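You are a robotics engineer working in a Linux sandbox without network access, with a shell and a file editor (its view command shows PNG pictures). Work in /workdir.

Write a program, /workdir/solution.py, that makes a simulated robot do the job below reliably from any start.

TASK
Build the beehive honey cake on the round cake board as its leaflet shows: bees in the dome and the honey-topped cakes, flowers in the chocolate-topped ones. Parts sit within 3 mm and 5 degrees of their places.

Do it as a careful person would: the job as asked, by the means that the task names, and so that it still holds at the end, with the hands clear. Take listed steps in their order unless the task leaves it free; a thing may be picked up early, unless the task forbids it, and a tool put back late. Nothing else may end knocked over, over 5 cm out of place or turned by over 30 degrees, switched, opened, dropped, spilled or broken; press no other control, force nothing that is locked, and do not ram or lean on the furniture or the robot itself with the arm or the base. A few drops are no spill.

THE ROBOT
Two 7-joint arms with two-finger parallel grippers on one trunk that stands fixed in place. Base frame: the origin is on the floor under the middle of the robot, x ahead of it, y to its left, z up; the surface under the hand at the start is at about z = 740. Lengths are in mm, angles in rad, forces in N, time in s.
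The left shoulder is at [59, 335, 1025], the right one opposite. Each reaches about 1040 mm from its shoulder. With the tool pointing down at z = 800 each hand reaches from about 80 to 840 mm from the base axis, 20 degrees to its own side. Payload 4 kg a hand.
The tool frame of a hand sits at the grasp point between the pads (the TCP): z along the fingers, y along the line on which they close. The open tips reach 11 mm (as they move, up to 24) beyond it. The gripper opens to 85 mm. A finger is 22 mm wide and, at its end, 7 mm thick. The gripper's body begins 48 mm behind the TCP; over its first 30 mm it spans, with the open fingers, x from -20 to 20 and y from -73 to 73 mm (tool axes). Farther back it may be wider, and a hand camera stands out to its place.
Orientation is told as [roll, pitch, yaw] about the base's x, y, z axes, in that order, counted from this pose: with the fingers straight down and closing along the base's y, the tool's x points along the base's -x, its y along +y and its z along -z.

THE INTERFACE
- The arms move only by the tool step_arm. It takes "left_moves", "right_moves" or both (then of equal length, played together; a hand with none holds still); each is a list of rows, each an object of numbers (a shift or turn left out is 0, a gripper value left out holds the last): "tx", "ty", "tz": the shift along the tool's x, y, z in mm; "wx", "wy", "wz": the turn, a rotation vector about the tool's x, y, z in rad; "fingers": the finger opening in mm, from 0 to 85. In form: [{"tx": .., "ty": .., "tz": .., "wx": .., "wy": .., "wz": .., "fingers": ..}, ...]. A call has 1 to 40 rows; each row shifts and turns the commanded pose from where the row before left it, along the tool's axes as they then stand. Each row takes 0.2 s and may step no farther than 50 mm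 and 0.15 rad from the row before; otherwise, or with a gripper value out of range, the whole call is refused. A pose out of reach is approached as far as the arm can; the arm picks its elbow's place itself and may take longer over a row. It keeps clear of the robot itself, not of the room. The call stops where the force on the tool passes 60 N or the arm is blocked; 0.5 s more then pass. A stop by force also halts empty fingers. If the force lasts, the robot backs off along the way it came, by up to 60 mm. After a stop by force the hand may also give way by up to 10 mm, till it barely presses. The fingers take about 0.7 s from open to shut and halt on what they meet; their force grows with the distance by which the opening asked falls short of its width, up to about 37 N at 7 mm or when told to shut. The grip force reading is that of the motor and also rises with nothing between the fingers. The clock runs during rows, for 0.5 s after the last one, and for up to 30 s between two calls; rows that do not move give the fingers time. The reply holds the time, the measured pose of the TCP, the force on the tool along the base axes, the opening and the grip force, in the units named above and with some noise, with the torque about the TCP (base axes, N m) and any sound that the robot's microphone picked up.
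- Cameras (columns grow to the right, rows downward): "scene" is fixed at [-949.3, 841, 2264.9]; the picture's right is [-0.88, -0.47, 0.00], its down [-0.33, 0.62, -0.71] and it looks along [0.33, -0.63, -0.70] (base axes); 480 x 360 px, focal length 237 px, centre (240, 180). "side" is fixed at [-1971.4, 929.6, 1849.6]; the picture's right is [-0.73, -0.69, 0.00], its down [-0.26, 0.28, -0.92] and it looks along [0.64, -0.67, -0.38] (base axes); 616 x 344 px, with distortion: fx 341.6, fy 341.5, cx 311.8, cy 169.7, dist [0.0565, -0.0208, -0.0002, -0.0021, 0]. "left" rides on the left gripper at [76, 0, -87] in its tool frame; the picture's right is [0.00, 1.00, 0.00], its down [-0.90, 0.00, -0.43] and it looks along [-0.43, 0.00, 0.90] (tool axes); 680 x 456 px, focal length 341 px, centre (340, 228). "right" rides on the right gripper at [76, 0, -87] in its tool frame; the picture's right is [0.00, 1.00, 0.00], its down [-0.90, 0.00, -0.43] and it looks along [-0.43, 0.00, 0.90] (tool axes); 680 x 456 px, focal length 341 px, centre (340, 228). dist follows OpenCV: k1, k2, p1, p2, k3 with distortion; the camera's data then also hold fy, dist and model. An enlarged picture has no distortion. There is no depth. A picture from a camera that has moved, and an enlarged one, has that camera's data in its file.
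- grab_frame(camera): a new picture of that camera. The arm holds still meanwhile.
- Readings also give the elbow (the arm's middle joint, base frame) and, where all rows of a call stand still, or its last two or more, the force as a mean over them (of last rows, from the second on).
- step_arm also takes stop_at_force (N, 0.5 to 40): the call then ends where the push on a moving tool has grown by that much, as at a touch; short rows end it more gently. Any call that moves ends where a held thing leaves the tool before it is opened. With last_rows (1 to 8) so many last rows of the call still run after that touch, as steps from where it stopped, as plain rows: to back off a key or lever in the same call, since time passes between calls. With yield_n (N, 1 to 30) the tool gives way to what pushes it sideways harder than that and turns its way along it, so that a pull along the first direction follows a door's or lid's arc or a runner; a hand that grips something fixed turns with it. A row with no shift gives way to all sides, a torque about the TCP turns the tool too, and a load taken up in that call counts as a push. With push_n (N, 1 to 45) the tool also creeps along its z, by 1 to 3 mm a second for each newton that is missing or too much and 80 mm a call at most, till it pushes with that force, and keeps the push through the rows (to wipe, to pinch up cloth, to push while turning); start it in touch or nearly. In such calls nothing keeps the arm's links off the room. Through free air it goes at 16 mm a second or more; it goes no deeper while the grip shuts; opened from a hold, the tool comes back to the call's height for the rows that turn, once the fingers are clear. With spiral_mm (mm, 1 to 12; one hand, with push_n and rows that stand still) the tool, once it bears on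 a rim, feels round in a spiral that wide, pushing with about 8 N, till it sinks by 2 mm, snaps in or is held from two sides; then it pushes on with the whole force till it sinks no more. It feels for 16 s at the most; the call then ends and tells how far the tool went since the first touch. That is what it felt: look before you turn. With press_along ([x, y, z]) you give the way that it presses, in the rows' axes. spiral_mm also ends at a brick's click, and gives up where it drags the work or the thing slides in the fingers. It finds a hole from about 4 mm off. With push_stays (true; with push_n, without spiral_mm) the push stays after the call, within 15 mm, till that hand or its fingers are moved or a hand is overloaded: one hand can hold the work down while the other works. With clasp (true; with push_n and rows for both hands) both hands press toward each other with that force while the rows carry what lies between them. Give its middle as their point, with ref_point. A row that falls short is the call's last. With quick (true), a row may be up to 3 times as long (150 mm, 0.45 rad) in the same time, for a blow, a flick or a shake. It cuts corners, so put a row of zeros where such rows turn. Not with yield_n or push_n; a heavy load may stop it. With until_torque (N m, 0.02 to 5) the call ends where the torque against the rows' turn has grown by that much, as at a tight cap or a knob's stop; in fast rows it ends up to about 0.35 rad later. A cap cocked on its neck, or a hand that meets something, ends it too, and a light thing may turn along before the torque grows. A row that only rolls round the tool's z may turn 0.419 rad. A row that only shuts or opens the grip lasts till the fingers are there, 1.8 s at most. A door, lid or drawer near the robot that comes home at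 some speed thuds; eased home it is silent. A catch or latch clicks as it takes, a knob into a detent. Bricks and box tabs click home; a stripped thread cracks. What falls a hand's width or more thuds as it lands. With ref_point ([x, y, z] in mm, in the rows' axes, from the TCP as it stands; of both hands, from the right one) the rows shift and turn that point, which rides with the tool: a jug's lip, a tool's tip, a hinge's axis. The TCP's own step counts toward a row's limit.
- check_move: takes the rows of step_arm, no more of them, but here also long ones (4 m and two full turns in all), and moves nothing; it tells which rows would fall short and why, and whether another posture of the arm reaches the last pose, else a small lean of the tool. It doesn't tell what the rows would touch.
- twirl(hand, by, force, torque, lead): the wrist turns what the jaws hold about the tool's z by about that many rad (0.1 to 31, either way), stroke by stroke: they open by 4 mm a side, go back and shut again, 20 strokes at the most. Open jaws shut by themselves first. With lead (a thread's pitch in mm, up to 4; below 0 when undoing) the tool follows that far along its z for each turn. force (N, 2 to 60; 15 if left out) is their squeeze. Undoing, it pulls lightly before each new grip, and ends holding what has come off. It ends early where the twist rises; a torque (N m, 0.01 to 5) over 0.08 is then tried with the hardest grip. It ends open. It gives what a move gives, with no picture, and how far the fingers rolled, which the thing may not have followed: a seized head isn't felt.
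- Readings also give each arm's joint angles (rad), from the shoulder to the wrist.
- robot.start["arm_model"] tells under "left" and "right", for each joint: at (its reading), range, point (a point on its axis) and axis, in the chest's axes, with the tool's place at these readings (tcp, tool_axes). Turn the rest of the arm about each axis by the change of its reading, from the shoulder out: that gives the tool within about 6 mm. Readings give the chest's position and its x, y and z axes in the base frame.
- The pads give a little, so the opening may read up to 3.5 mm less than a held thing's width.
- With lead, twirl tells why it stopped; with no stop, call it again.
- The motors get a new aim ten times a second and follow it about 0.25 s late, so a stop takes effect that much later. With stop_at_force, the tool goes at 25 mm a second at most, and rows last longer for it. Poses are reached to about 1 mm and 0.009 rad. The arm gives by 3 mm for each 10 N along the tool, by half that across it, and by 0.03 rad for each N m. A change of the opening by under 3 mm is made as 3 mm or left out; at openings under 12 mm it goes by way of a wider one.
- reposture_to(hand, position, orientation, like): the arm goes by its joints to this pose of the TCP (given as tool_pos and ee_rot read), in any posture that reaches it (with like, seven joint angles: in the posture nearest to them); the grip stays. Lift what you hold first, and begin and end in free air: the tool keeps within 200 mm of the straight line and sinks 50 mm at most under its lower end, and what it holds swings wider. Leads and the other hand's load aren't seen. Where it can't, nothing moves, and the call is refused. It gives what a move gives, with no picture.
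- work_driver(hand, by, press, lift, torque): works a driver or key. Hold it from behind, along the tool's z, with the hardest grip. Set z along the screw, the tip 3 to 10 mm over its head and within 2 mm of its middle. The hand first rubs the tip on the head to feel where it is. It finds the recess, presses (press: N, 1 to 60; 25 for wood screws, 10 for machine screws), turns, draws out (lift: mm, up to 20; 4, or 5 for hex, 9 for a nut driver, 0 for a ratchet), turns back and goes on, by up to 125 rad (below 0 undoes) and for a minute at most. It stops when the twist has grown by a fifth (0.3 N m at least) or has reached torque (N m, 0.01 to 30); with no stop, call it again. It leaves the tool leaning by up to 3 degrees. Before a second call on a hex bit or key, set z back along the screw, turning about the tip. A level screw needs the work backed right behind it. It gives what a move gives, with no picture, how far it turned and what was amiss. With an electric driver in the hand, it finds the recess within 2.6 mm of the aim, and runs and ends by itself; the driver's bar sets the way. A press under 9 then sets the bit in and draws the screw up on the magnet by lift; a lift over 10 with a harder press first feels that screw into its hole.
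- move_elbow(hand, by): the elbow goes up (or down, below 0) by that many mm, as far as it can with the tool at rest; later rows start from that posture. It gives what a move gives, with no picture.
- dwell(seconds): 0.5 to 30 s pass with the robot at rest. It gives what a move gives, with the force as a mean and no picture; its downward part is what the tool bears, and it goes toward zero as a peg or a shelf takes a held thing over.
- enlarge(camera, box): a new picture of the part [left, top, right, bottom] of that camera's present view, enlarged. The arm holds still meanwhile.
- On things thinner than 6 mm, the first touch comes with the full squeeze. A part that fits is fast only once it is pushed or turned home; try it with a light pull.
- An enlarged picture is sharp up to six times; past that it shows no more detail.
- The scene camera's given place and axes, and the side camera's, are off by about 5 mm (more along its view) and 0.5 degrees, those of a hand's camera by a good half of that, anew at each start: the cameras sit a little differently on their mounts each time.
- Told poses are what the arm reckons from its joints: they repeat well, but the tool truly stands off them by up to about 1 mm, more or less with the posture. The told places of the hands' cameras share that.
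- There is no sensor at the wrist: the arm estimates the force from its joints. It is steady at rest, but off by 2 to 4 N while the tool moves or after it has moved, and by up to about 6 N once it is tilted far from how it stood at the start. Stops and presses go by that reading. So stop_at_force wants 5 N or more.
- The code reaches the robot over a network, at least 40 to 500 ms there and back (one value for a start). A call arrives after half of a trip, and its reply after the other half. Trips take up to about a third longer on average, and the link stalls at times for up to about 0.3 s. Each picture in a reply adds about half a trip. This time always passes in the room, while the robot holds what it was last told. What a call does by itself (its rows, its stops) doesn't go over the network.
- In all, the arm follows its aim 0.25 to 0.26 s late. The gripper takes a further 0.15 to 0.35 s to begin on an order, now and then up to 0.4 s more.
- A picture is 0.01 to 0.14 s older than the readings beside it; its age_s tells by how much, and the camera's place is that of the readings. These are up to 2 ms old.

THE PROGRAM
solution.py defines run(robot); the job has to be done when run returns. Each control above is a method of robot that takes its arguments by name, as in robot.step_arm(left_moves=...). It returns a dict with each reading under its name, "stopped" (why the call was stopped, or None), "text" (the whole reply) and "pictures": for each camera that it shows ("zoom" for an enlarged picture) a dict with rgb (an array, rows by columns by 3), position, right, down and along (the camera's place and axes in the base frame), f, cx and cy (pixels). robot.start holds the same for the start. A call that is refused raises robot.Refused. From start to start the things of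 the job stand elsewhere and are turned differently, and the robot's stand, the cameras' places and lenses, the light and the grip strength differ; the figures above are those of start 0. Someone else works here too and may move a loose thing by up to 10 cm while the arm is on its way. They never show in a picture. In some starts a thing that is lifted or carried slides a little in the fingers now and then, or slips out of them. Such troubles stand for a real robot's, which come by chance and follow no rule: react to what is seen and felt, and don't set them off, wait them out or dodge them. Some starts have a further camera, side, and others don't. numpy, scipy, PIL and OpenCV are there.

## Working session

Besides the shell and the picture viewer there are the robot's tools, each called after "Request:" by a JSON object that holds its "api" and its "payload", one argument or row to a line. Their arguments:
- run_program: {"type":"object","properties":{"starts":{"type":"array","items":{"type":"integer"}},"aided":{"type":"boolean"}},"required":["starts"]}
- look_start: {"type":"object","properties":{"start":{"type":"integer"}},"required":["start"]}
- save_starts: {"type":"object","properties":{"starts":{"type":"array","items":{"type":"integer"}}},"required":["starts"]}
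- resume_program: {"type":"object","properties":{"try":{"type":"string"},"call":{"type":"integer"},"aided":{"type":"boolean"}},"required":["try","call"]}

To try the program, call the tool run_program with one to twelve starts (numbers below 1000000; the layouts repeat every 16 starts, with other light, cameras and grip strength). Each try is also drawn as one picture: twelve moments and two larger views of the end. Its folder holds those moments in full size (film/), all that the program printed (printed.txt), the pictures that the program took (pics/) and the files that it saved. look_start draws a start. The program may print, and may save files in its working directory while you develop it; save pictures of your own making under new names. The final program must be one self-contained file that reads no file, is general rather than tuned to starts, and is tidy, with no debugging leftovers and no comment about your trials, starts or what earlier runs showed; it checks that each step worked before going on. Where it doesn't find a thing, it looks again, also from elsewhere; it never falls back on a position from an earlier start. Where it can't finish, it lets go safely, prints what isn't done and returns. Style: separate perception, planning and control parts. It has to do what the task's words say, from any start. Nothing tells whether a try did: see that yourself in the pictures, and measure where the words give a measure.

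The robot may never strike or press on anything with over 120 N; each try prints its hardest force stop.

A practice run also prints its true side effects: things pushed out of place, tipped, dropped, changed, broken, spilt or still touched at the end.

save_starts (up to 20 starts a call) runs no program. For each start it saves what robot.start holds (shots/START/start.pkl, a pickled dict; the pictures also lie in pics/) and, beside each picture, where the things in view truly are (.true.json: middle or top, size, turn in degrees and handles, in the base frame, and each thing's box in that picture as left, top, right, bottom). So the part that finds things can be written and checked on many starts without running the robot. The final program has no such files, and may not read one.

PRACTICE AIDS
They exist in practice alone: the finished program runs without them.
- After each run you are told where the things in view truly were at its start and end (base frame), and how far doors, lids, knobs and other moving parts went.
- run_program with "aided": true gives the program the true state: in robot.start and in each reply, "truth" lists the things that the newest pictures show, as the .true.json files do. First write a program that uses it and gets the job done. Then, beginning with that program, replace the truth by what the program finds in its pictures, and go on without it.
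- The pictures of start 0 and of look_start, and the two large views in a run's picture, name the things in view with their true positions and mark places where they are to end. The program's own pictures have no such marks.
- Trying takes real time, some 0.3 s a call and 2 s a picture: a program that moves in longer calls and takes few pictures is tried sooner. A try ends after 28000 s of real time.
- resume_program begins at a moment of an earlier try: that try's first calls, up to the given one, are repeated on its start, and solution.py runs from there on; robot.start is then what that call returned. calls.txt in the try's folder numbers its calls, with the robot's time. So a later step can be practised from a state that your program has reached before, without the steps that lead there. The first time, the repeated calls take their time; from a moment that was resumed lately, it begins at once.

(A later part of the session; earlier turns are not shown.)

```bash
cd /workdir && cat src/27_track.py src/32_world.py
```

```text
def leeway(thing):
    """The stiffness of a guess at a known thing, by what it rests on."""
    if not thing.in_hole:
        return resting(thing.kind)
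    return slack((0.7, 0.7, 0.5), (0.015, 0.015, 0.3), lever=thing.base.top - thing.position)


def credible(fit, thing):
    """Whether a fit is good enough to be the thing. Little shows of a laden board, and a thing
    that may lie anyhow has to fit better than one that is seated."""
    loose = not (thing.in_hole or thing.base and not thing.kind.tip)
    return fit.seen > 0.15 and fit.quality > LIKELY + (-0.1 if thing.kind is BOARD else 0.1 * loose)


def likeliest(fits, margin=0.06):
    """The best of fits that come in the order of their likelihood: a later one has to be better
    by the margin, and none is asked for after an exact one."""
    best = None
    for fit in fits:
        if not best or fit.quality > best.quality + margin:
            best = fit
        if best.quality > EXACT:
            break
    return best


def track(view, thing, things, earlier=()):
    """Fits a thing that still rests as it did, near where it is believed to be, in this view and
    any earlier ones that agree with it. Gives None if it isn't there."""
    kind, view, guess, tied = thing.kind, view.screened(thing, things), thing.pose, leeway(thing)

    def fits():
        yield refine([view], kind.shape, guess, tied)
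        if not earlier:
            turns = kind.shows_yaw and kind in PARTS
            poses = [frame(thing.position, spin(yaw * Z) @ guess[:3, :3])
                     for yaw in around(24)[:24 // kind.folds + 1 if turns else 1]]
            yield locate(view, kind.shape, poses, 10, tied, keep=3)

    fit = likeliest(fits())
    if not credible(fit, thing):
        return None
    if earlier:
        joint = (refine([view, *earlier], kind.shape, pose, tied, (1.5, 1.2, 0.8, 0.7))
                 for pose in (guess, fit.pose))
        fit = likeliest([likeliest(joint, 0), fit], 0.12)
        fit = fit._replace(pose=shifted(fit.pose, (guess - fit.pose)[2, 3] * Z))
    return fit._replace(pose=settled(kind, fit.pose, guess[2, 3]))


def fit_in_place(view, thing, things):
    return refine([view.screened(thing, things)], thing.kind.shape, thing.pose, leeway(thing))


def has_shifted(view, thing, things, limit):
    """Whether the view takes in the spot where a thing is believed to be, and plainly shows the
    thing farther off it than the limit."""
    fit = fit_in_place(view, thing, things).seen > 0.17 and track(view, thing, things)
    return fit and fit.quality > SURE and flat_distance(fit.pose[:3, 3], thing.position) > limit


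def shows_no_hole(view, kind, pose):
    """Whether the view shows a blank face where a small cake in this pose would have its hole."""
    face = apply(pose, lathe(*((radius, kind.height - 0.5) for radius in range(1, 7)), sides=12))
    return (kind.tumbles and unit(view.eye - face[0]) @ pose[:3, 2] > 0.2 and view.shows(face).all()
            and np.log(sample(view.tones, view.project(face)[None])[..., BRIGHT]).std() < 0.1)


def any_lie(view, kind, point):
    """The best fit of a thing whose middle is near the point, however it leans."""
    spacing, most = (0.5, 3.2) if kind.tip else (0.2, 0.7)
    tilts = [*np.arange(0, most, spacing), *((TAU / 4, TAU / 2) if kind.tumbles else ())]
    spins = around(round(12 / kind.folds)) / kind.folds if kind.shows_yaw else [0]
    turns = [spin(way * Z) @ spin(tilt * Y) @ spin((yaw - way * (not kind.tumbles)) * Z)
             for tilt in tilts for way in around(max(1, round(TAU * np.sin(tilt) / spacing)))
             for yaw in spins]
    poses = [frame(point - turn @ kind.middle, turn) for turn in turns]
    loose = slack((8,) * 3, (0.3,) * 3)
    fit = locate(view, kind.shape, poses, 8 + kind.radius / 3, loose, keep=8)
    if kind is not BEE:
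        return fit
    rolled = [fit.pose @ frame(rotation=spin(roll * X)) for roll in around(24)]
    return likeliest([fit, locate(view, kind.shape, rolled, 3, loose, keep=4)], 0)


def triangulate(first, second, kind, pose):
    """The fit to both views of a thing that the first shows in this pose, at any distance."""
    along, across = (unit(pose[:3, 3] - view.eye) for view in (first, second))
    rough = locate(second, kind.shape, [pose], 15, slack((0.3,) * 3, (0.01,) * 3),
                   plane=unit(across - along * (along @ across)))
    fit = refine([first, second], kind.shape, rough.pose, unbound(kind, pose),
                 (4, 3, 2, 1.5, 1, 0.7))
    return fit._replace(quality=fit.quality * min(1, 2 * fit.seen))


def examine(views, thing, things):
    """Fits a thing near where it is believed to be, however it lies, to two views from different
    sides; one that bears a load can only have slid. Gives None if it isn't there."""
    kind, views = thing.kind, [view.screened(thing, things) for view in views]
    laden = any(other.base is thing and not other.lost for other in things)

    def fits():
        for view in views:
            rough = track(view, thing, things) or thing
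            fit = refine(views, kind.shape, rough.pose, leeway(thing))
            yield fit._replace(pose=settled(kind, fit.pose, thing.pose[2, 3]))
        if kind is not BOARD and not laden:
            yield triangulate(*views, kind, thing.pose)
            for first, second in (views, views[::-1]):
                lie = any_lie(first, kind, apply(thing.pose, kind.middle))
                yield triangulate(first, second, kind, lie.pose)

    fit = likeliest(fits())
    if any(shows_no_hole(view, kind, fit.pose) for view in views):
        fit = triangulate(*views, kind, upended(kind, fit.pose))
    return fit if credible(fit, thing) else None


def colour_marks(view, kind, others):
    """Pixels at which the view shows a small part's colour where the other things don't account
    for it, or a bee's stripes; the plainest first."""
    red, green, blue = np.moveaxis(np.log(view.rgb / view.grey), -1, 0)
    span = max(2.0, 0.52 * kind.radius * view.focal / (view.eye[2] - TABLE))
    if kind is BEE:
        marks = np.float32((green - blue > 0.45) & (red - green < 0.34) & (green > 0))
        stripe = np.ones((int(span) | 1,) * 2)
        bridged = cv2.morphologyEx(marks * np.exp(green), cv2.MORPH_CLOSE, stripe)
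        for other in others:
            if other.kind in PARTS:
                view.blank(marks, other.hull + 4 * unit(other.hull - other.hull.mean(0)))
        marks += 4 * np.maximum(0.75 * bridged - np.exp(green), 0)
    elif kind is FLOWER:
        petals = (red - green > 0.15) & (green - blue < -0.03) & (red > -0.3)
        marks = np.float32(petals | (green - red > 0.12) & (green - blue > 0.35))
    else:
        marks = np.float32((red - green > 0.1) & (green - blue > 0.3) & (red > -0.1))
    for other in others:
        if other.kind is kind or kind.tumbles and other.kind is not BOARD:
            view.blank(marks, other.hull)
    marks = cv2.GaussianBlur(marks * view.clear, (0, 0), span)
    marks -= 1.5 * cv2.GaussianBlur(marks, (0, 0), 3 * span)
    peaks = (marks > 0.05) & (marks == cv2.dilate(marks, np.ones((int(5 * span),) * 2)))
    return np.argwhere(peaks)[np.argsort(-marks[peaks]), ::-1]


def standing_sightings(view, thing, others):
    """Poses in which the view may show a thing upright, on the table or on another thing."""
    kind = thing.kind
    below = [other for other in others
             if kind is not BOARD and not other.kind.tip and view.shows(other.hull).any()]
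    for floor in sorted({TABLE, *(round(other.top[2]) for other in below)}):
        bases = [other for other in below if round(other.top[2]) == floor]
        known = [other for other in others if other.top[2] > floor + 8 or other.kind is kind]
        for found in detect([view], [kind], known, floor):
            if not bases or any(flat_distance(base.position, found.position) < base.kind.radius
                                for base in bases):
                yield found.pose if kind.shows_yaw else level(found.position, yaw_of(thing.pose))


def sightings(view, thing, others):
    """Poses near which the view may show a lost thing, however it has fallen."""
    kind = thing.kind
    if not kind.tip:
        yield from standing_sightings(view, thing, others)
    if kind.tip or kind.tumbles:
        for ray in view.rays(colour_marks(view, kind, others)[:3]):
            line = view.at_height(view.eye + ray, np.arange(TABLE + 160, TABLE, -2)[:, None])
            landed = [other.kind.shape.distance(other.pose, line) < (7 if kind.tip else 19)
                      for other in others]
            landed.append(line[:, 2] < TABLE + {BEE: 9, FLOWER: 15, DOME: 11}.get(kind, 21))
            point = line[np.argmax(np.any(landed, axis=0))]
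            fit = Fit(level(point), 1, 1) if kind.tip else any_lie(view, kind, point)
            if fit.quality > SURE:
                yield fit.pose


def track_held(view, kind, held):
    """The fit, in the tool frame, of a part last held at that pose; None if it isn't seen.
    Only a part that has plainly moved is sought where it may have slid to."""
    soft = not (kind.tip or kind.held_inside)
    width = max(2 * kind.radius, np.ptp(kind.shape.cloud @ held[1, :3]))
    share = np.clip(view.gap / width, 0.8, 1) if soft else 1
    shape, pose = kind.shape.pinched(inv(held), share), view.tool @ held
    pivot = view.tool @ frame(held[:3, 3] if kind.tip else (fingertip(view.gap) - 10) * Z)
    stiffness = slack((1.5, 0.3, 0.3), (0.02, 0.06, 0.03), pivot[:3, :3], (pivot - pose)[:3, 3])
    if not kind.shows_yaw:
        stiffness = stiffness + slack((1e3,) * 3, (1e3, 1e3, 1e-3), pose[:3, :3])
    fit = max((refine([view], shape, pose, stiffness, (*radii, 0.7, 0.7))
               for radii in ((1.2, 0.8), (3, 2.5, 1.5, 1.0))), key=lambda fit: fit.quality)
    stayed = within((2, 5 * DEGREE), kind, fit.pose, pose)
    if fit.quality < (EXACT if not stayed else SURE + 0.1 if kind.tip else SURE - 0.1):
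        slid = [shifted(pivot @ frame(rotation=spin(turn * Y)) @ inv(pivot) @ pose, -sink * Z)
                for sink in (0, 3, 6) for turn in np.arange(-5, 6) * (0.25 if kind.tip else 0.1)]
        other = locate(view, shape, slid, 8, stiffness / 9, keep=4)
        if deviation(kind, other.pose, pose)[0] < 12:
            fit = likeliest([fit, other])
    return fit._replace(pose=inv(view.tool) @ fit.pose) if fit.quality > LIKELY else None


def doorway_darkness(view, ring):
    """For each degree round a ring, how much duller its side is there than to either side of
    it, as at the doorway; NaN where the view doesn't show that."""
    ways = heading(around(360))
    side = ring.position + 59 * ways + np.linspace(6, 11, 6)[:, None, None] * Z
    orange = sample(view.tones, view.project(side))[..., ORANGE].mean(0) / view.grey
    shown = ((unit(view.eye - side[3]) * ways).sum(1) > 0.17) & view.shows(side[3])
    orange = np.where(shown, orange, np.nan)
    before, door, after = (np.mean([np.roll(orange, -step) for step in range(*span)], axis=0)
                           for span in ((-15, -8), (-8, 9), (9, 16)))
    return ((before + after) / 2 - door) / (np.maximum(before, after) + 0.05)


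def placed(poses, balls):
    """Balls given in a moving frame, at these poses of it."""
    poses = np.asarray(poses)
    centres = balls[..., :3] @ poses[..., :3, :3].swapaxes(-1, -2) + poses[..., None, :3, 3]
    return np.concatenate([centres, np.broadcast_to(balls[..., 3:], centres[..., :1].shape)], -1)


def headroom(balls):
    """How high over the table each set of balls is."""
    return (balls[..., 2] - balls[..., 3]).min(-1) - TABLE


class World:
    """What stands on the table: the things of the kit, and pillars round everything else."""

    AMPLE = 30.0             # more room than this is not told apart

    def __init__(self):
        self.things, self.furnishings = [], np.empty((0, 3))
        self.set_clutter([])

    def set_clutter(self, tops):
        cells = [(x, y, z) for x, y, top in tops for z in np.arange(top, TABLE - CELL / 2, -CELL)]
        self.tops, self.clutter = np.reshape(tops, (-1, 3)), cKDTree(np.reshape(cells, (-1, 3)))
        if not self.furnishings.size:
            self.furnishings = self.tops

    def is_furnished(self, point):
        """Whether something other than the kit has stood at a point from the first."""
        return (flat_distance(self.furnishings, point) < 20).any()

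    def all_of(self, kind):
        return [thing for thing in self.things if thing.kind is kind]

    def lacks(self, kind):
        return len(self.all_of(kind)) < kind.count

    def resting_on(self, base):
        return [thing for thing in self.things if thing.base is base]

    def besides(self, thing):
        return [other for other in self.things if other is not thing]

    def under(self, thing):
        """The highest thing that lies beneath this one's middle; None for the table."""
        middle = apply(thing.pose, thing.kind.middle)
        below = [other for other in self.besides(thing)
                 if other.top[2] < middle[2] and not self.bears(thing, other)
                 and other.kind.shape.distance(other.pose, (*middle[:2], other.top[2] - 10)) < 0]
        return max(below, key=lambda other: other.top[2], default=None)

    def bears(self, base, thing):
        return thing.base is not None and (thing.base is base or self.bears(base, thing.base))

    def is_covered(self, part):
        """Whether a part has to be there, as it bears a thing that is not lost."""
        return part.kind in PARTS and any(self.bears(part, thing) and not thing.lost
                                          for thing in self.things)

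    def taking_up(self, part, site):
        """The other things that lie where the part is to go."""
        return [thing for thing in self.resting_on(site.base) if thing is not part
                and flat_distance(thing.position, site.poses[0][:3, 3])
                < thing.kind.radius + part.kind.radius + 4]

    def neighbours(self, part):
        """The parts that may be in a hand's way to this one: the loose ones, then the cakes
        round the hive; the nearest first."""
        apart = {other: flat_distance(other.position, part.position) - other.kind.radius
                 for other in self.besides(part)
                 if other.kind in ((HONEY, CHOCOLATE) if other.base else PARTS)}
        near = [other for other in apart
                if apart[other] < part.kind.radius + (30 if other.base else 70)]
        return sorted(near, key=lambda other: (other.base is not None, apart[other]))

    def forget(self, thing):
        for load in self.resting_on(thing):
            self.forget(load)
        self.things.remove(thing)

    def correct(self, thing, pose):
        """Takes a new measurement of a thing; what it carries goes along."""
        for load in self.resting_on(thing):
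            self.correct(load, pose @ inv(thing.pose) @ load.pose)
        thing.pose = pose

    def room(self, balls, without=()):
        """The least room that each set of balls has; the table doesn't count."""
        if balls.size > 80_000:
            return np.concatenate([self.room(half, without) for half in np.array_split(balls, 2)])
        points, radii = balls[..., :3].reshape(-1, 3), balls[..., 3].ravel()
        apart = self.clutter.query(points, distance_upper_bound=radii.max(initial=0) + 40)[0]
        apart -= CELL / 3
        for thing in self.things:
            if thing not in without:
                low, high, pad = thing.hull.min(0), thing.hull.max(0), radii[:, None] + self.AMPLE
                near = ((points > low - pad) & (points < high + pad)).all(1)
                apart[near] = np.minimum(apart[near],
                                         thing.kind.shape.distance(thing.pose, points[near]))
        return np.minimum(apart - radii, self.AMPLE).reshape(balls.shape[:-1]).min(-1)

    def room_around(self, part):
        return self.room(np.r_[part.position, 20][None], [part, part.base])

    def free_spots(self, part, count):
        """Roomy points of the table, well apart, as near as may be to where both arms reach."""
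        points = corners(range(380, 701, 20), range(-400, 461, 20), (TABLE,))
        balls = np.c_[points + 10 * Z, np.full(len(points), part.kind.radius + 25)]
        room, spots = self.room(balls[:, None], [part]), []
        for index in np.argsort(flat_distance(points, (520, 0)) - 15 * room):
            if room[index] > 0 and all(norm(points[index] - spot) > 140 for spot in spots):
                spots.append(points[index])
        return spots[:count]


def ways(start, goal, stride=35.0):
    """Paths from one tool pose to another that go up, across and down; low ones come first."""
    middle = (start[:3, 3] + goal[:3, 3]) / 2
    detours = itertools.product((0, 35, 70, 110, 160, 220, 290), (0, 120, 240))
    for rise, back in sorted(detours, key=lambda detour: detour[0] + detour[1] / 2):
        cruise = min(start[2, 3], goal[2, 3]) + rise
        first, last = (shifted(pose, max(0, cruise - pose[2, 3]) * Z) for pose in (start, goal))
        via = np.r_[middle[0] - back, middle[1], (first[2, 3] + last[2, 3]) / 2]
        up = glide(start, first, stride) + [first] if cruise > start[2, 3] else []
        down = [last] + glide(last, goal, stride) if cruise > goal[2, 3] else []
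        for across in sorted((glide(first, last, stride, turns, via) for turns in (0, 1, -1)),
                             key=len)[:2]:
            yield up + across + down


def route(world, linkage, joints, start, goal, balls, without=(), margin=0.05):
    """A free path that the arm can follow, and the joint angles at its end; or None."""
    ends = placed([start, goal], balls)
    at_ends = np.minimum(world.room(ends, without), headroom(ends)) - 2
    if at_ends[1] < -2:
        return None
    for path in ways(start, goal):
        swept = placed(path, balls)
        away = flat_distance(swept[:, None, 0], ends[:, 0])
        needed = np.minimum(20, (at_ends + 0.2 * away).min(1))
        if (np.minimum(world.room(swept, without), headroom(swept)) >= needed).all():
            end = linkage.follow(joints, path, margin)
            if end is not None:
                return path, end
    return None


def viewpoints(world, arm, target, eyes):
    """Tool poses that show the target from one of the eyes, as (cost, pose); the best first."""
    forward = unit((target - arm.linkage.shoulder) * (1, 1, 0))
    turns = [spin(lean * np.cross(forward, Z)) @ spin(yaw * Z) @ POINTING_DOWN
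             for lean in (-0.2, 0, 0.3, 0.6, 0.85) for yaw in around(16)]
    tools = np.array([frame(eye - turn @ arm.camera.mount[:3, 3], turn)
                      for eye in eyes for turn in turns])
    right, down, along = (inv(tools @ arm.camera.mount) @ np.r_[target, 1]).T[:3]
    aside = np.maximum(abs(right) / 0.7, abs(down + 0.25 * along) / 0.25) / np.maximum(along, 1)
    balls = placed(tools, np.vstack([hand_balls(arm.gap), pad_balls(0)]))
    free = (aside < 1) & (np.minimum(world.room(balls), headroom(balls)) > 22)
    costs = np.where(free, arm.linkage.strain(tools) + aside, np.inf)
    costs += np.repeat(np.arange(len(eyes)), len(turns)) * 0.3
    return [(costs[i], tools[i]) for i in np.argsort(costs)[:6] if costs[i] < np.inf]
```

```bash
cd /workdir && cat src/34_steps.py src/40_control.py
```

```text
LEANS = np.array([0, 15, 26, 35, 42, 48, 55, 62]) * DEGREE
FINGER_PLAY = 4.0            # room between an open finger and the part
PAD_LIFT = 1.4               # least height of the pads over what the part rests on
HOVER = 50.0                 # height from which the hand comes straight down
STEP_COST = 3.0              # what one more transfer counts for against awkwardness

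# Holds inside a ring: the tool's lean, where its tip is (off the ring's axis, over its foot), and
# where a finger's back meets the wall (off the closing line, behind the finger's face).
RING_HOLDS = [(0, (0, 9.5), (11, 7)), (20, (3.5, 5.8), (8, 13)), (26, (6.5, 7.8), (8, 13)),
              (35, (9, 8.8), (6, 13))]

Pinch = namedtuple("Pinch", "centre axis width spread cost")
Grasp = namedtuple("Grasp", "tool width loose cost")    # the openings in touch and clear of it
Step = namedtuple("Step", "arm grasp site pose cost")


@dataclass(eq=False)
class Site:
    """Poses in which a part can rest at one spot, measured from the first of the anchors that
    is in view. A topper may be let go that high over its seat, to slide down its hole."""
    poses: list
    base: Thing = None
    anchors: tuple = ()
    drop: float = 0.0
    cost: float = 0.0

    @property
    def floor(self):
        return TABLE if self.base is None else self.base.top[2]

    @property
    def lie(self):
        """Which way is up here, in the part's frame."""
        return tuple(self.poses[0][2, :3].round(1).tolist())


def hole_site(kind, cake, yaws, cost=0.0):
    poses = [level(cake.top + kind.seat * Z, yaw) for yaw in yaws]
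    drop = 2 if cake.kind is DOME else kind.tip - kind.seat - 6
    return Site(poses, cake, (cake,), drop, cost)


def goal_site(place, board):
    yaws = yaw_of(board.pose) + place.kind.yaws
    if place.kind.tip:
        return hole_site(place.kind, place.below.part, yaws)
    anchors = (board, place.below.part) if place.below else (board,)
    return Site([level(apply(board.pose, place.point), yaw) for yaw in yaws], anchors[-1], anchors)


def holder_sites(world, part):
    """The holes of the placed cakes in which a topper can stand to be taken anew."""
    own = HONEY if part.kind is BEE else CHOCOLATE
    return [hole_site(part.kind, cake, around(24), 2.0 * (cake.kind is not own))
            for cake in world.all_of(HONEY) + world.all_of(CHOCOLATE)
            if part.kind.tip and cake.base and set(world.resting_on(cake)) <= {part}]


def sideways(pose):
    """A level line across a part's axis; its own x if it stands on its foot or its head."""
    return unit(pose[:3, 0] * (1, 1, 0) if abs(pose[2, 2]) > 0.8 else np.cross(Z, pose[:3, 2]))


def table_lies(part, aslant):
    """How a part may be laid down: as it rests by itself, or as it lies; a topper also aslant, if
    it may tip over. What is on its head is righted some way and left to settle; the dome so far
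    that the hand needs room beneath it."""
    def lie(turn, lift=0.0):
        return frame((lift - (kind.shape.cloud @ turn[2]).min()) * Z, turn)

    kind, tilt, now = part.kind, tilt_of(part.pose), part.pose[:3, :3]
    if tilt < 0.6:
        rest = next(rest for rest in kind.rests if not kind.tip or rest[2, 2] < 0.8)
        return [rest, lie(spin(spin_vector(rest) / 2))] if kind.tip and aslant else [rest]
    if tilt < 1.9:
        return [lie(now)] if kind.tip else [lie(now), kind.rests[0]]
    if kind.tip:
        turns = [spin(min(tilt - 1.2, 1.45) * way * sideways(part.pose)) for way in (1, -1)]
        return [lie(now), lie(max((turn @ now for turn in turns), key=lambda turn: turn[2, 2]))]
    left, lift = (TAU / 2 - 2 * LEANS[-1], 26) if kind is DOME else (TAU / 4, 0)
    return [lie(now), kind.rests[0],
            *(lie(spin(left * Y) @ spin(yaw * Z), lift) for yaw in around(6))]


def table_sites(world, part, aslant=False):
    """Free spots where a part can be laid down, turned, to be taken anew."""
    return [Site([level(spot, yaw) @ lie for yaw in around(16)], drop=part.kind.tip / 4)
            for spot in world.free_spots(part, 3) for lie in table_lies(part, aslant)]


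def closing_along(axis, lean):
    """The rotation of a tool that closes along a level axis and leans about it."""
    return spin(lean * axis) @ np.c_[np.cross(Z, axis), axis, -Z]


def pinch_on(cloud, axis, origin):
    """Where fingers that close along a level axis meet a cloud of points round an origin."""
    along = cloud @ axis
    near, far = (cloud[abs(along - end) < 0.3].mean(0) for end in (along.min(), along.max()))
    centre, spread = (near + far) / 2, norm(np.cross(far - near, axis)) / 2
    return Pinch(centre, axis, np.ptp(along), spread,
                 0.4 * spread + 0.25 * flat_distance(centre, origin))


def pinches(kind, pose, count):
    """The level lines along which the fingers can close on a topper's head (its stick is too thin
    for a gentle grip), or on a cake: across its flats or, if it has fallen over, its corners."""
    first = np.arctan2(*sideways(pose)[1::-1])
    if kind.tip:
        head, axes = apply(pose, kind.head), heading(first + around(count) / 2)
        return [pinch_on(head, axis, pose[:3, 3]) for axis in axes]
    centre, yaws = apply(pose, kind.waist * Z), kind.yaws[:len(kind.yaws) // 2]
    if pose[2, 2] > 0.8:
        return [Pinch(centre, axis, 2 * kind.radius, 0, 0) for axis in heading(first + yaws)]
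    spans = [(yaw, 2 * kind.radius) for yaw in yaws]
    if kind.shows_yaw:
        spans += [(yaw + TAU / 12, width / np.cos(TAU / 12)) for yaw, width in spans]
    return [Pinch(centre, unit(pose[:3, :3] @ heading(yaw) * (1, 1, 0)), width, 0, 0)
            for yaw, width in spans if abs(pose[2, :3] @ heading(yaw)) < 0.3]


def inner_grasps(kind):
    """Ways to hold a ring with the backs of the fingers against the wall of its hole."""
    axes = [axis for axis in heading(around(24)) if kind is not DOORWAY or abs(axis[1]) < 0.72]
    for axis, (lean, (ahead, up), (aside, behind)) in itertools.product(axes, RING_HOLDS):
        width = 2 * (np.sqrt(kind.bore ** 2 - aside ** 2) - behind)
        for signed in {lean, -lean}:
            turn = closing_along(axis, signed * DEGREE)
            tip = ahead * unit(turn[:, 2] * (1, 1, 0)) + up * Z
            yield Grasp(frame(tip - fingertip(width) * turn[:, 2], turn), width,
                        max(width - 2 * FINGER_PLAY - 1, 0), lean / 20)


def spares_stick(kind, grasp):
    """Whether a topper's stick stays clear of the pads."""
    x, y, z = apply(inv(grasp.tool), np.outer(np.linspace(-7, -kind.tip, 12), Z)).T
    beside, between = abs(x) > 14, abs(y) < grasp.width / 2 - 2.5
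    return (beside | between | (z > fingertip(grasp.width) + 2)).all()


def outer_grasps(kind, pose, floor, count=10):
    """Ways to hold a part between the fingers, for each pinch and each lean of the tool."""
    back = inv(pose)
    for pinch in pinches(kind, pose, count):
        bite = min(kind.bite, pinch.centre[2] - floor - PAD_LIFT - 0.1)
        gaps = pinch.width, pinch.width + 2 * FINGER_PLAY
        for axis, lean in itertools.product((pinch.axis, -pinch.axis), np.r_[LEANS, -LEANS[1:]]):
            if lean and pinch.spread > 4.2:
                continue
            turn, sine, cosine = closing_along(axis, lean), abs(np.sin(lean)), np.cos(lean)
            depth = max(bite / (sine + cosine), (bite - 11 * sine) / cosine)
            if lean:
                offsets = [(np.sign(-turn[2, 0]) * (11 - (bite - depth * cosine) / sine), 0)]
            else:
                offsets = [(share * (9.5 - pinch.spread), abs(share))
                           for share in ((0, -0.5, 0.5, -1, 1) if kind.tip else (0,))]
            for offset, cost in offsets:
                point = pinch.centre - turn @ (offset, 0, fingertip(pinch.width) - depth)
                grasp = Grasp(back @ frame(point, turn), *gaps, pinch.cost + cost + abs(lean))
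                if not kind.tip or spares_stick(kind, grasp):
                    yield grasp


def makeshift_grasps(topper):
    """Holds on a topper that lies far off or against something. The pads close on whatever comes
    between them, be that only one end of it; so they start a little wide. A flower is not taken
    end on, as it would twist out."""
    rim, origin = topper.footprint, topper.position
    rim = rim[rim[:, 2] > topper.floor + PAD_LIFT]
    foot = np.r_[origin[:2], max(topper.floor + PAD_LIFT, origin[2] - 8)]
    axes = [axis for axis in heading(around(40))
            if topper.kind is not FLOWER or abs(axis @ topper.pose[:3, 2]) < 0.7]
    for axis, lean in itertools.product(axes, (0, 0.7, -0.7)):
        turn, across = closing_along(axis, lean), np.cross(Z, axis)
        for offset in np.arange(-15, 16, 1.5):
            tip = foot + offset * across + 11 * abs(np.sin(lean)) * Z
            x, _, z = ((rim - tip) @ turn).T
            beside = np.maximum(abs(x) - 11, z if lean else -np.inf)
            if beside.min() > -3:
                continue
            pinch = pinch_on(rim[beside < 1], axis, origin)
            sure = pinch_on(rim[beside < -1.5] * (1, 1, 0), axis, origin)
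            slope, skew = (pinch.width - sure.width) / 2.5, 2 * sure.spread / max(sure.width, 1)
            high = pinch.centre[2] > topper.floor + 4.5
            if high and sure.width > 10 and slope < 0.6 and skew < 0.3:
                point = tip + turn @ (0, (pinch.centre - tip) @ axis, -fingertip(pinch.width))
                cost = 2.5 + 2 * pinch.cost + 6 * (slope + skew) + 3 * abs(lean)
                yield Grasp(inv(topper.pose) @ frame(point, turn), pinch.width + 1,
                            pinch.width + 2 * FINGER_PLAY, cost)


def grasps_of(kind, pose, floor):
    """Ways to hold a part that rests so, with the tool's pose in the part's frame."""
    return inner_grasps(kind) if kind.held_inside else outer_grasps(kind, pose, floor)


def efforts(world, arms, part, site, grasps):
    """The costs of taking the part from a site and of putting it there, by arm, pose and grasp."""
    if not grasps:
        return np.empty((2, len(arms), len(site.poses), 0))
    widths = np.array([grasp.width for grasp in grasps])
    tools = np.array(site.poses)[:, None] @ np.array([grasp.tool for grasp in grasps])
    drops = np.maximum(site.floor + PAD_LIFT - pad_bottom(tools, widths), 0)
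    tools[..., 2, 3] += drops
    hovering = tools.copy()
    hovering[..., 2, 3] += HOVER
    costs = np.array([arm.linkage.strain(tools) + arm.linkage.strain(hovering) for arm in arms]) / 2
    flattest = -0.2 if part.kind is DOME and site.lie[2] < 1 else -0.4
    costs[:, (drops > site.drop + 0.6) | (tools[..., 2, 2] > flattest)] = np.inf
    tried = np.nonzero(np.isfinite(costs).any(0))
    gaps, which = np.unique([round(grasp.loose) for grasp in grasps], return_inverse=True)
    pads, bodies = (placed(tools[tried], np.array([balls(gap) for gap in gaps])[which[tried[1]]])
                    for balls in (pad_balls, body_balls))
    room = np.min([world.room(pads, [part, site.base]), world.room(bodies, [part]) - 2,
                   headroom(bodies) - 2], axis=0)
    sight = unit(tools[tried][:, :3, :3] @ (-76, 0, 107))
    cramped = np.interp(room, (0.3, 2, 5, 10, 20), (5, 3, 1.2, 0.3, 0), np.inf)
    costs[:, tried[0], tried[1]] += cramped + np.interp(-sight[:, 2], (0, 0.2, 0.7), (3, 0.8, 0))
    hides_site = bool(site.anchors) & (widths > 55) & (tools[..., 2, 2] > -0.62)
    return np.where(drops > 0.6, np.inf, costs), costs + 0.12 * drops + 5 * hides_site + site.cost


def first_holds(world, arms, part):
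    """The grasps by which a part can be taken from where it is, and their costs by arm.
    A topper that lies where it is hard to get at is offered the best of many more."""
    kind, here = part.kind, Site([part.pose], part.base)
    grasps, most = list(grasps_of(kind, part.pose, part.floor)), None
    costs = efforts(world, arms, part, here, grasps)[0][:, 0]
    if kind.tip and tilt_of(part.pose) > 1 and (costs.min(0) < 2).sum() < 8:
        grasps, most = [*outer_grasps(kind, part.pose, part.floor, 60), *makeshift_grasps(part)], 99
        costs = efforts(world, arms, part, here, grasps)[0][:, 0]
    totals = costs.min(0) + [grasp.cost for grasp in grasps]
    chosen = [index for index in np.argsort(totals)[:most] if totals[index] < np.inf]
    return [grasps[index] for index in chosen], costs[:, chosen]


def ranked_steps(world, arms, part, goals, stops, holds):
    """The next transfer of a part that is to reach one of the goal sites, perhaps by way of the
    stops, in the order of the whole chain's cost. It begins with one of the holds."""
    kind, sites, grasps, opening = part.kind, [*goals, *stops], list(holds[0]), holds[1]
    if not grasps:
        return []
    meant_for = [None] * len(grasps)
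    for lie, site in {site.lie: site for site in stops}.items():
        grasps += [grasp for grasp in grasps_of(kind, site.poses[0], site.floor) if grasp.cost < 2]
        meant_for += [lie] * (len(grasps) - len(meant_for))
    takes, puts = (np.concatenate(costs, axis=1) for costs in
                   zip(*(efforts(world, arms, part, site, grasps) for site in sites)))
    puts += [grasp.cost for grasp in grasps]
    targets = [(site, pose) for site in sites for pose in site.poses]
    lies = [site.lie for site, _ in targets]
    takes[:, [[lie != meant for meant in meant_for] for lie in lies]] = np.inf
    remaining = np.array([0 if site in goals else np.inf for site, _ in targets])
    for _ in range(3):
        onward = (puts + remaining[:, None]).min(1, keepdims=True)
        remaining = np.minimum(remaining, STEP_COST + (takes + onward).min((0, 2)))
    totals = opening[:, None] + (puts + remaining[:, None])[..., :opening.shape[1]]
    best = zip(*np.unravel_index(np.argsort(totals, axis=None)[:400], totals.shape))
    return [Step(arms[a], grasps[g], *targets[t], totals[a, t, g])
            for a, t, g in best if totals[a, t, g] < np.inf]


def laden_balls(kind, grasp):
    """Balls that cover the hand and the part in it."""
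    load = apply(inv(grasp.tool), kind.shape.hull.vertices)
    return np.vstack([hand_balls(grasp.width), np.c_[load, np.ones(len(load))]])


def letting_go(site, pose, grasp):
    """The tool's pose when it lets a part go over that pose, with the pads clear of the floor."""
    tool = pose @ grasp.tool
    return shifted(tool, max(0.5, site.floor + PAD_LIFT - pad_bottom(tool, grasp.width)) * Z)


def workable(world, part, step, held):
    """Whether the arm's joints can go through the whole transfer."""
    arm, grasp, joints, start = step.arm, step.grasp, step.arm.joints, step.arm.aim
    legs = [(part.pose @ grasp.tool, hand_balls(grasp.loose)),
            (letting_go(step.site, step.pose, grasp), laden_balls(part.kind, grasp))]
    for tool, balls in legs[held:]:
        hover, margin = shifted(tool, HOVER * Z), 0.05 if held else 0.12
        found = route(world, arm.linkage, joints, start, hover, balls, [part], margin)
        if not found or arm.linkage.follow(found[1], glide(hover, tool, 20), 0.05) is None:
            return False
        joints, start = found[1], hover
    return True


def plan_step(world, arms, part, goals, grip=None, made=(), failed=()):
    """The best workable transfer toward the goals, or None. The grip is (arm, grasp) if the part
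    is held. Stops are only weighed if going straight is awkward. Further stops after those made,
    and grasps like those that failed, come last."""
    def cost(step):
        turns = [norm(spin_vector(inv(other.grasp.tool) @ step.grasp.tool)) for other in failed]
        return (step.cost + 1.5 * np.less(turns, 0.3).sum() + len(made) * (step.site not in goals)
                + 0.4 * step.arm.at_home)

    if grip:
        holds = [grip[1]], np.array([[0 if arm is grip[0] else np.inf] for arm in arms])
    else:
        holds = first_holds(world, arms, part)
    holders, best = holder_sites(world, part), None
    for stops, enough in (([], 1), (holders, 2), (holders + table_sites(world, part), 0)):
        steps = sorted(ranked_steps(world, arms, part, goals, stops, holds), key=cost)
        steps = [step for step in steps[:12] + steps[12::12] if not best or cost(step) < cost(best)]
        best = next((step for step in steps if workable(world, part, step, grip is not None)), best)
        if best and cost(best) < enough * (STEP_COST + 1):
            break
    return best


def misplacement(place, board):
    """How far (mm) and by what angle a place's part is off it; a topper, off its cake's hole."""
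    return deviation(place.kind, place.part.pose, goal_site(place, board).poses[0])


# ======================================================================================
# Control
# ======================================================================================

TOUCH = 7.0                  # force at which a careful move stops
LEAST_GRIP = 0.5             # grip force below which nothing is between the fingers
SAFE_GRIP = 0.7              # grip force that holds any of the parts
SOFT_GRIP = 5.0              # grip force that a cake bears
SPREAD = 4.0                 # how far the fingers open beyond the width of a hole that they hold
LAST_STEPS = np.array([6.1, 3.05, 0])    # the fingers make no shorter ones


class Mishap(Exception):
    """Something did not go as planned; the job looks again and plans anew."""


class Lost(Mishap):
    """A thing isn't where it was believed to be, and is marked to be searched for."""

    def __init__(self, thing):
        super().__init__(f"the {thing.kind.name} isn't where it was")
        thing.lost = True


class Arm:
    """One arm with its gripper and camera. Both arms share one dict of the latest readings."""

    def __init__(self, robot, side, readings):
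        self.robot, self.side, self.readings = robot, side, readings
        chest = frame(readings["chest position"], np.array(readings["chest axes"]).T)
        self.linkage = Linkage(readings["arm_model"][side], chest)
        self.home = self.linkage.forward(self.linkage.home)[0]
        self.aim = self.pose
        self.camera = Camera(robot.grab_frame(camera=side)["pictures"][side], self.pose)

    def read(self, name):
        return np.array(self.readings[f"{self.side}_{name}"], float)

    @property
    def pose(self):
        turn = Rotation.from_euler("xyz", self.read("ee_rot")).as_matrix()
        return frame(self.read("tool_pos"), turn @ POINTING_DOWN)

    @property
    def joints(self):
        return self.read("joint angles")

    @property
    def gap(self):
        return float(self.read("finger_gap"))

    @property
    def pinching(self):
        return self.read("grip_force") > LEAST_GRIP

    @property
    def at_home(self):
        return norm(self.aim[:3, 3] - self.home[:3, 3]) < 20

    def call(self, control, **arguments):
        try:
            reply = getattr(self.robot, control)(**arguments)
        except self.robot.Refused as refusal:
            self.aim = self.pose
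            raise Mishap(f"a move was refused: {refusal}") from refusal
        self.readings.update(reply)
        if reply["stopped"] or "commanded pose is now" in reply["text"]:
            self.aim = self.pose
            raise Mishap((reply["stopped"] or "the arm fell short").split(";")[0])

    def follow(self, poses, **options):
        """Moves through the poses, one a row, and lets the arm come to rest. Rows are relative,
        so the aim is then drawn half way to where the arm is; the next move makes up for that."""
        rows = []
        for pose in poses:
            step, self.aim = inv(self.aim) @ pose, pose
            rows.append(dict(zip(("tx", "ty", "tz", "wx", "wy", "wz"),
                                 map(float, (*step[:3, 3], *spin_vector(step))))))
        rows += [{}, {}]
        for first in range(0, len(rows), 40):
            self.call("step_arm", **{f"{self.side}_moves": rows[first:first + 40]}, **options)
        self.aim = shifted(self.aim, self.offset(self.aim) / 2)

    def offset(self, goal):
        """How the fingertips stand off their place at that pose."""
        return apply(self.pose, fingertip(0) * Z) - apply(goal, fingertip(0) * Z)

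    def move(self, goal, stride=12.0):
        self.follow(glide(self.aim, goal, stride))

    def align(self, goal, within):
        """Creeps up to a pose nearby until the fingertips are that close to it sideways."""
        for _ in range(3):
            if (norm(self.offset(goal)[:2]) > within or abs(self.offset(goal)[2]) > 2
                    or norm(spin_vector(inv(goal) @ self.aim)) > 0.01):
                self.move(goal)

    def lower_to(self, z):
        """Goes straight down, the last stretch slowly, and stops at any touch."""
        goal = shifted(self.aim, (z - self.aim[2, 3]) * Z)
        near = shifted(goal, min(6, self.aim[2, 3] - z) * Z)
        self.follow(glide(self.aim, near, 3.5) + glide(near, goal, 2.1), stop_at_force=TOUCH)

    def rise(self, height):
        near = shifted(self.aim, 8 * Z)
        self.follow(glide(self.aim, near, 4.1) + glide(near, shifted(self.aim, height * Z), 15))

    def set_gap(self, *gaps):
        """Goes through these openings, and to the last one again if the call is cut short."""
        rows = [{"fingers": float(np.clip(gap, 0, FULL_GAP))} for gap in gaps]
        for asked in (rows, rows[-1:]):
            with suppress(Mishap):
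                return self.call("step_arm", **{f"{self.side}_moves": asked})

    def spread(self, width):
        """Opens in short steps, so as to meet the wall of a hole gently, and presses on it."""
        self.set_gap(*(width + SPREAD - LAST_STEPS))

    def pinch(self, gap):
        """Closes on a hard thing, in short steps, to that opening and then farther until the
        grip is safe. Tells whether something is held."""
        for farther in np.arange(0, 3.1, 0.3):
            self.set_gap(*(gap - farther + LAST_STEPS))
            if self.read("grip_force") > SAFE_GRIP:
                break
        return self.pinching

    def cradle(self, gap):
        """Like pinch, for a soft thing. Jaws that are held up short of the opening asked press
        hard, so each try starts clear of the thing and closes in one step."""
        for farther in (0, 0, 0.6, 1.3, 2.1, 3.1):
            self.set_gap(gap + LAST_STEPS[0], gap - farther)
            if SAFE_GRIP < self.steady_grip() < SOFT_GRIP:
                break
        return self.pinching

    def steady_grip(self):
        """The grip force once two readings in a row agree."""
        forces = []
        while len(forces) < 2 or len(forces) < 5 and np.ptp(forces[-2:]) > 1.2:
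            with suppress(Mishap):
                self.call("step_arm", **{f"{self.side}_moves": [{}]})
            forces.append(self.read("grip_force"))
        return np.mean(forces[-2:])

    def go_home(self):
        """Goes by the joints to the resting posture; the hand has to be in free air."""
        if abs(self.joints - self.linkage.home).max() > 0.3 or not self.at_home:
            angles = Rotation.from_matrix(self.home[:3, :3] @ POINTING_DOWN).as_euler("xyz")
            self.call("reposture_to", hand=self.side, position=self.home[:3, 3].tolist(),
                      orientation=angles.tolist(), like=self.linkage.home.tolist())
            self.aim = self.home

    def look(self, points=None, margin=12.0):
        """A new view: the whole picture, or the part that shows these points."""
        if points is None:
            picture = self.robot.grab_frame(camera=self.side)["pictures"][self.side]
        else:
            box = self.camera.box_around(self.pose, points, margin)
            picture = self.robot.enlarge(camera=self.side, box=box)["pictures"]["zoom"]
        return View(picture, self.camera, self.pose, self.gap)

    def look_at_pads(self):
        return [self.look(apply(self.pose, pad.vertices), 5) for pad in pad_shape(self.gap).pieces]
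```

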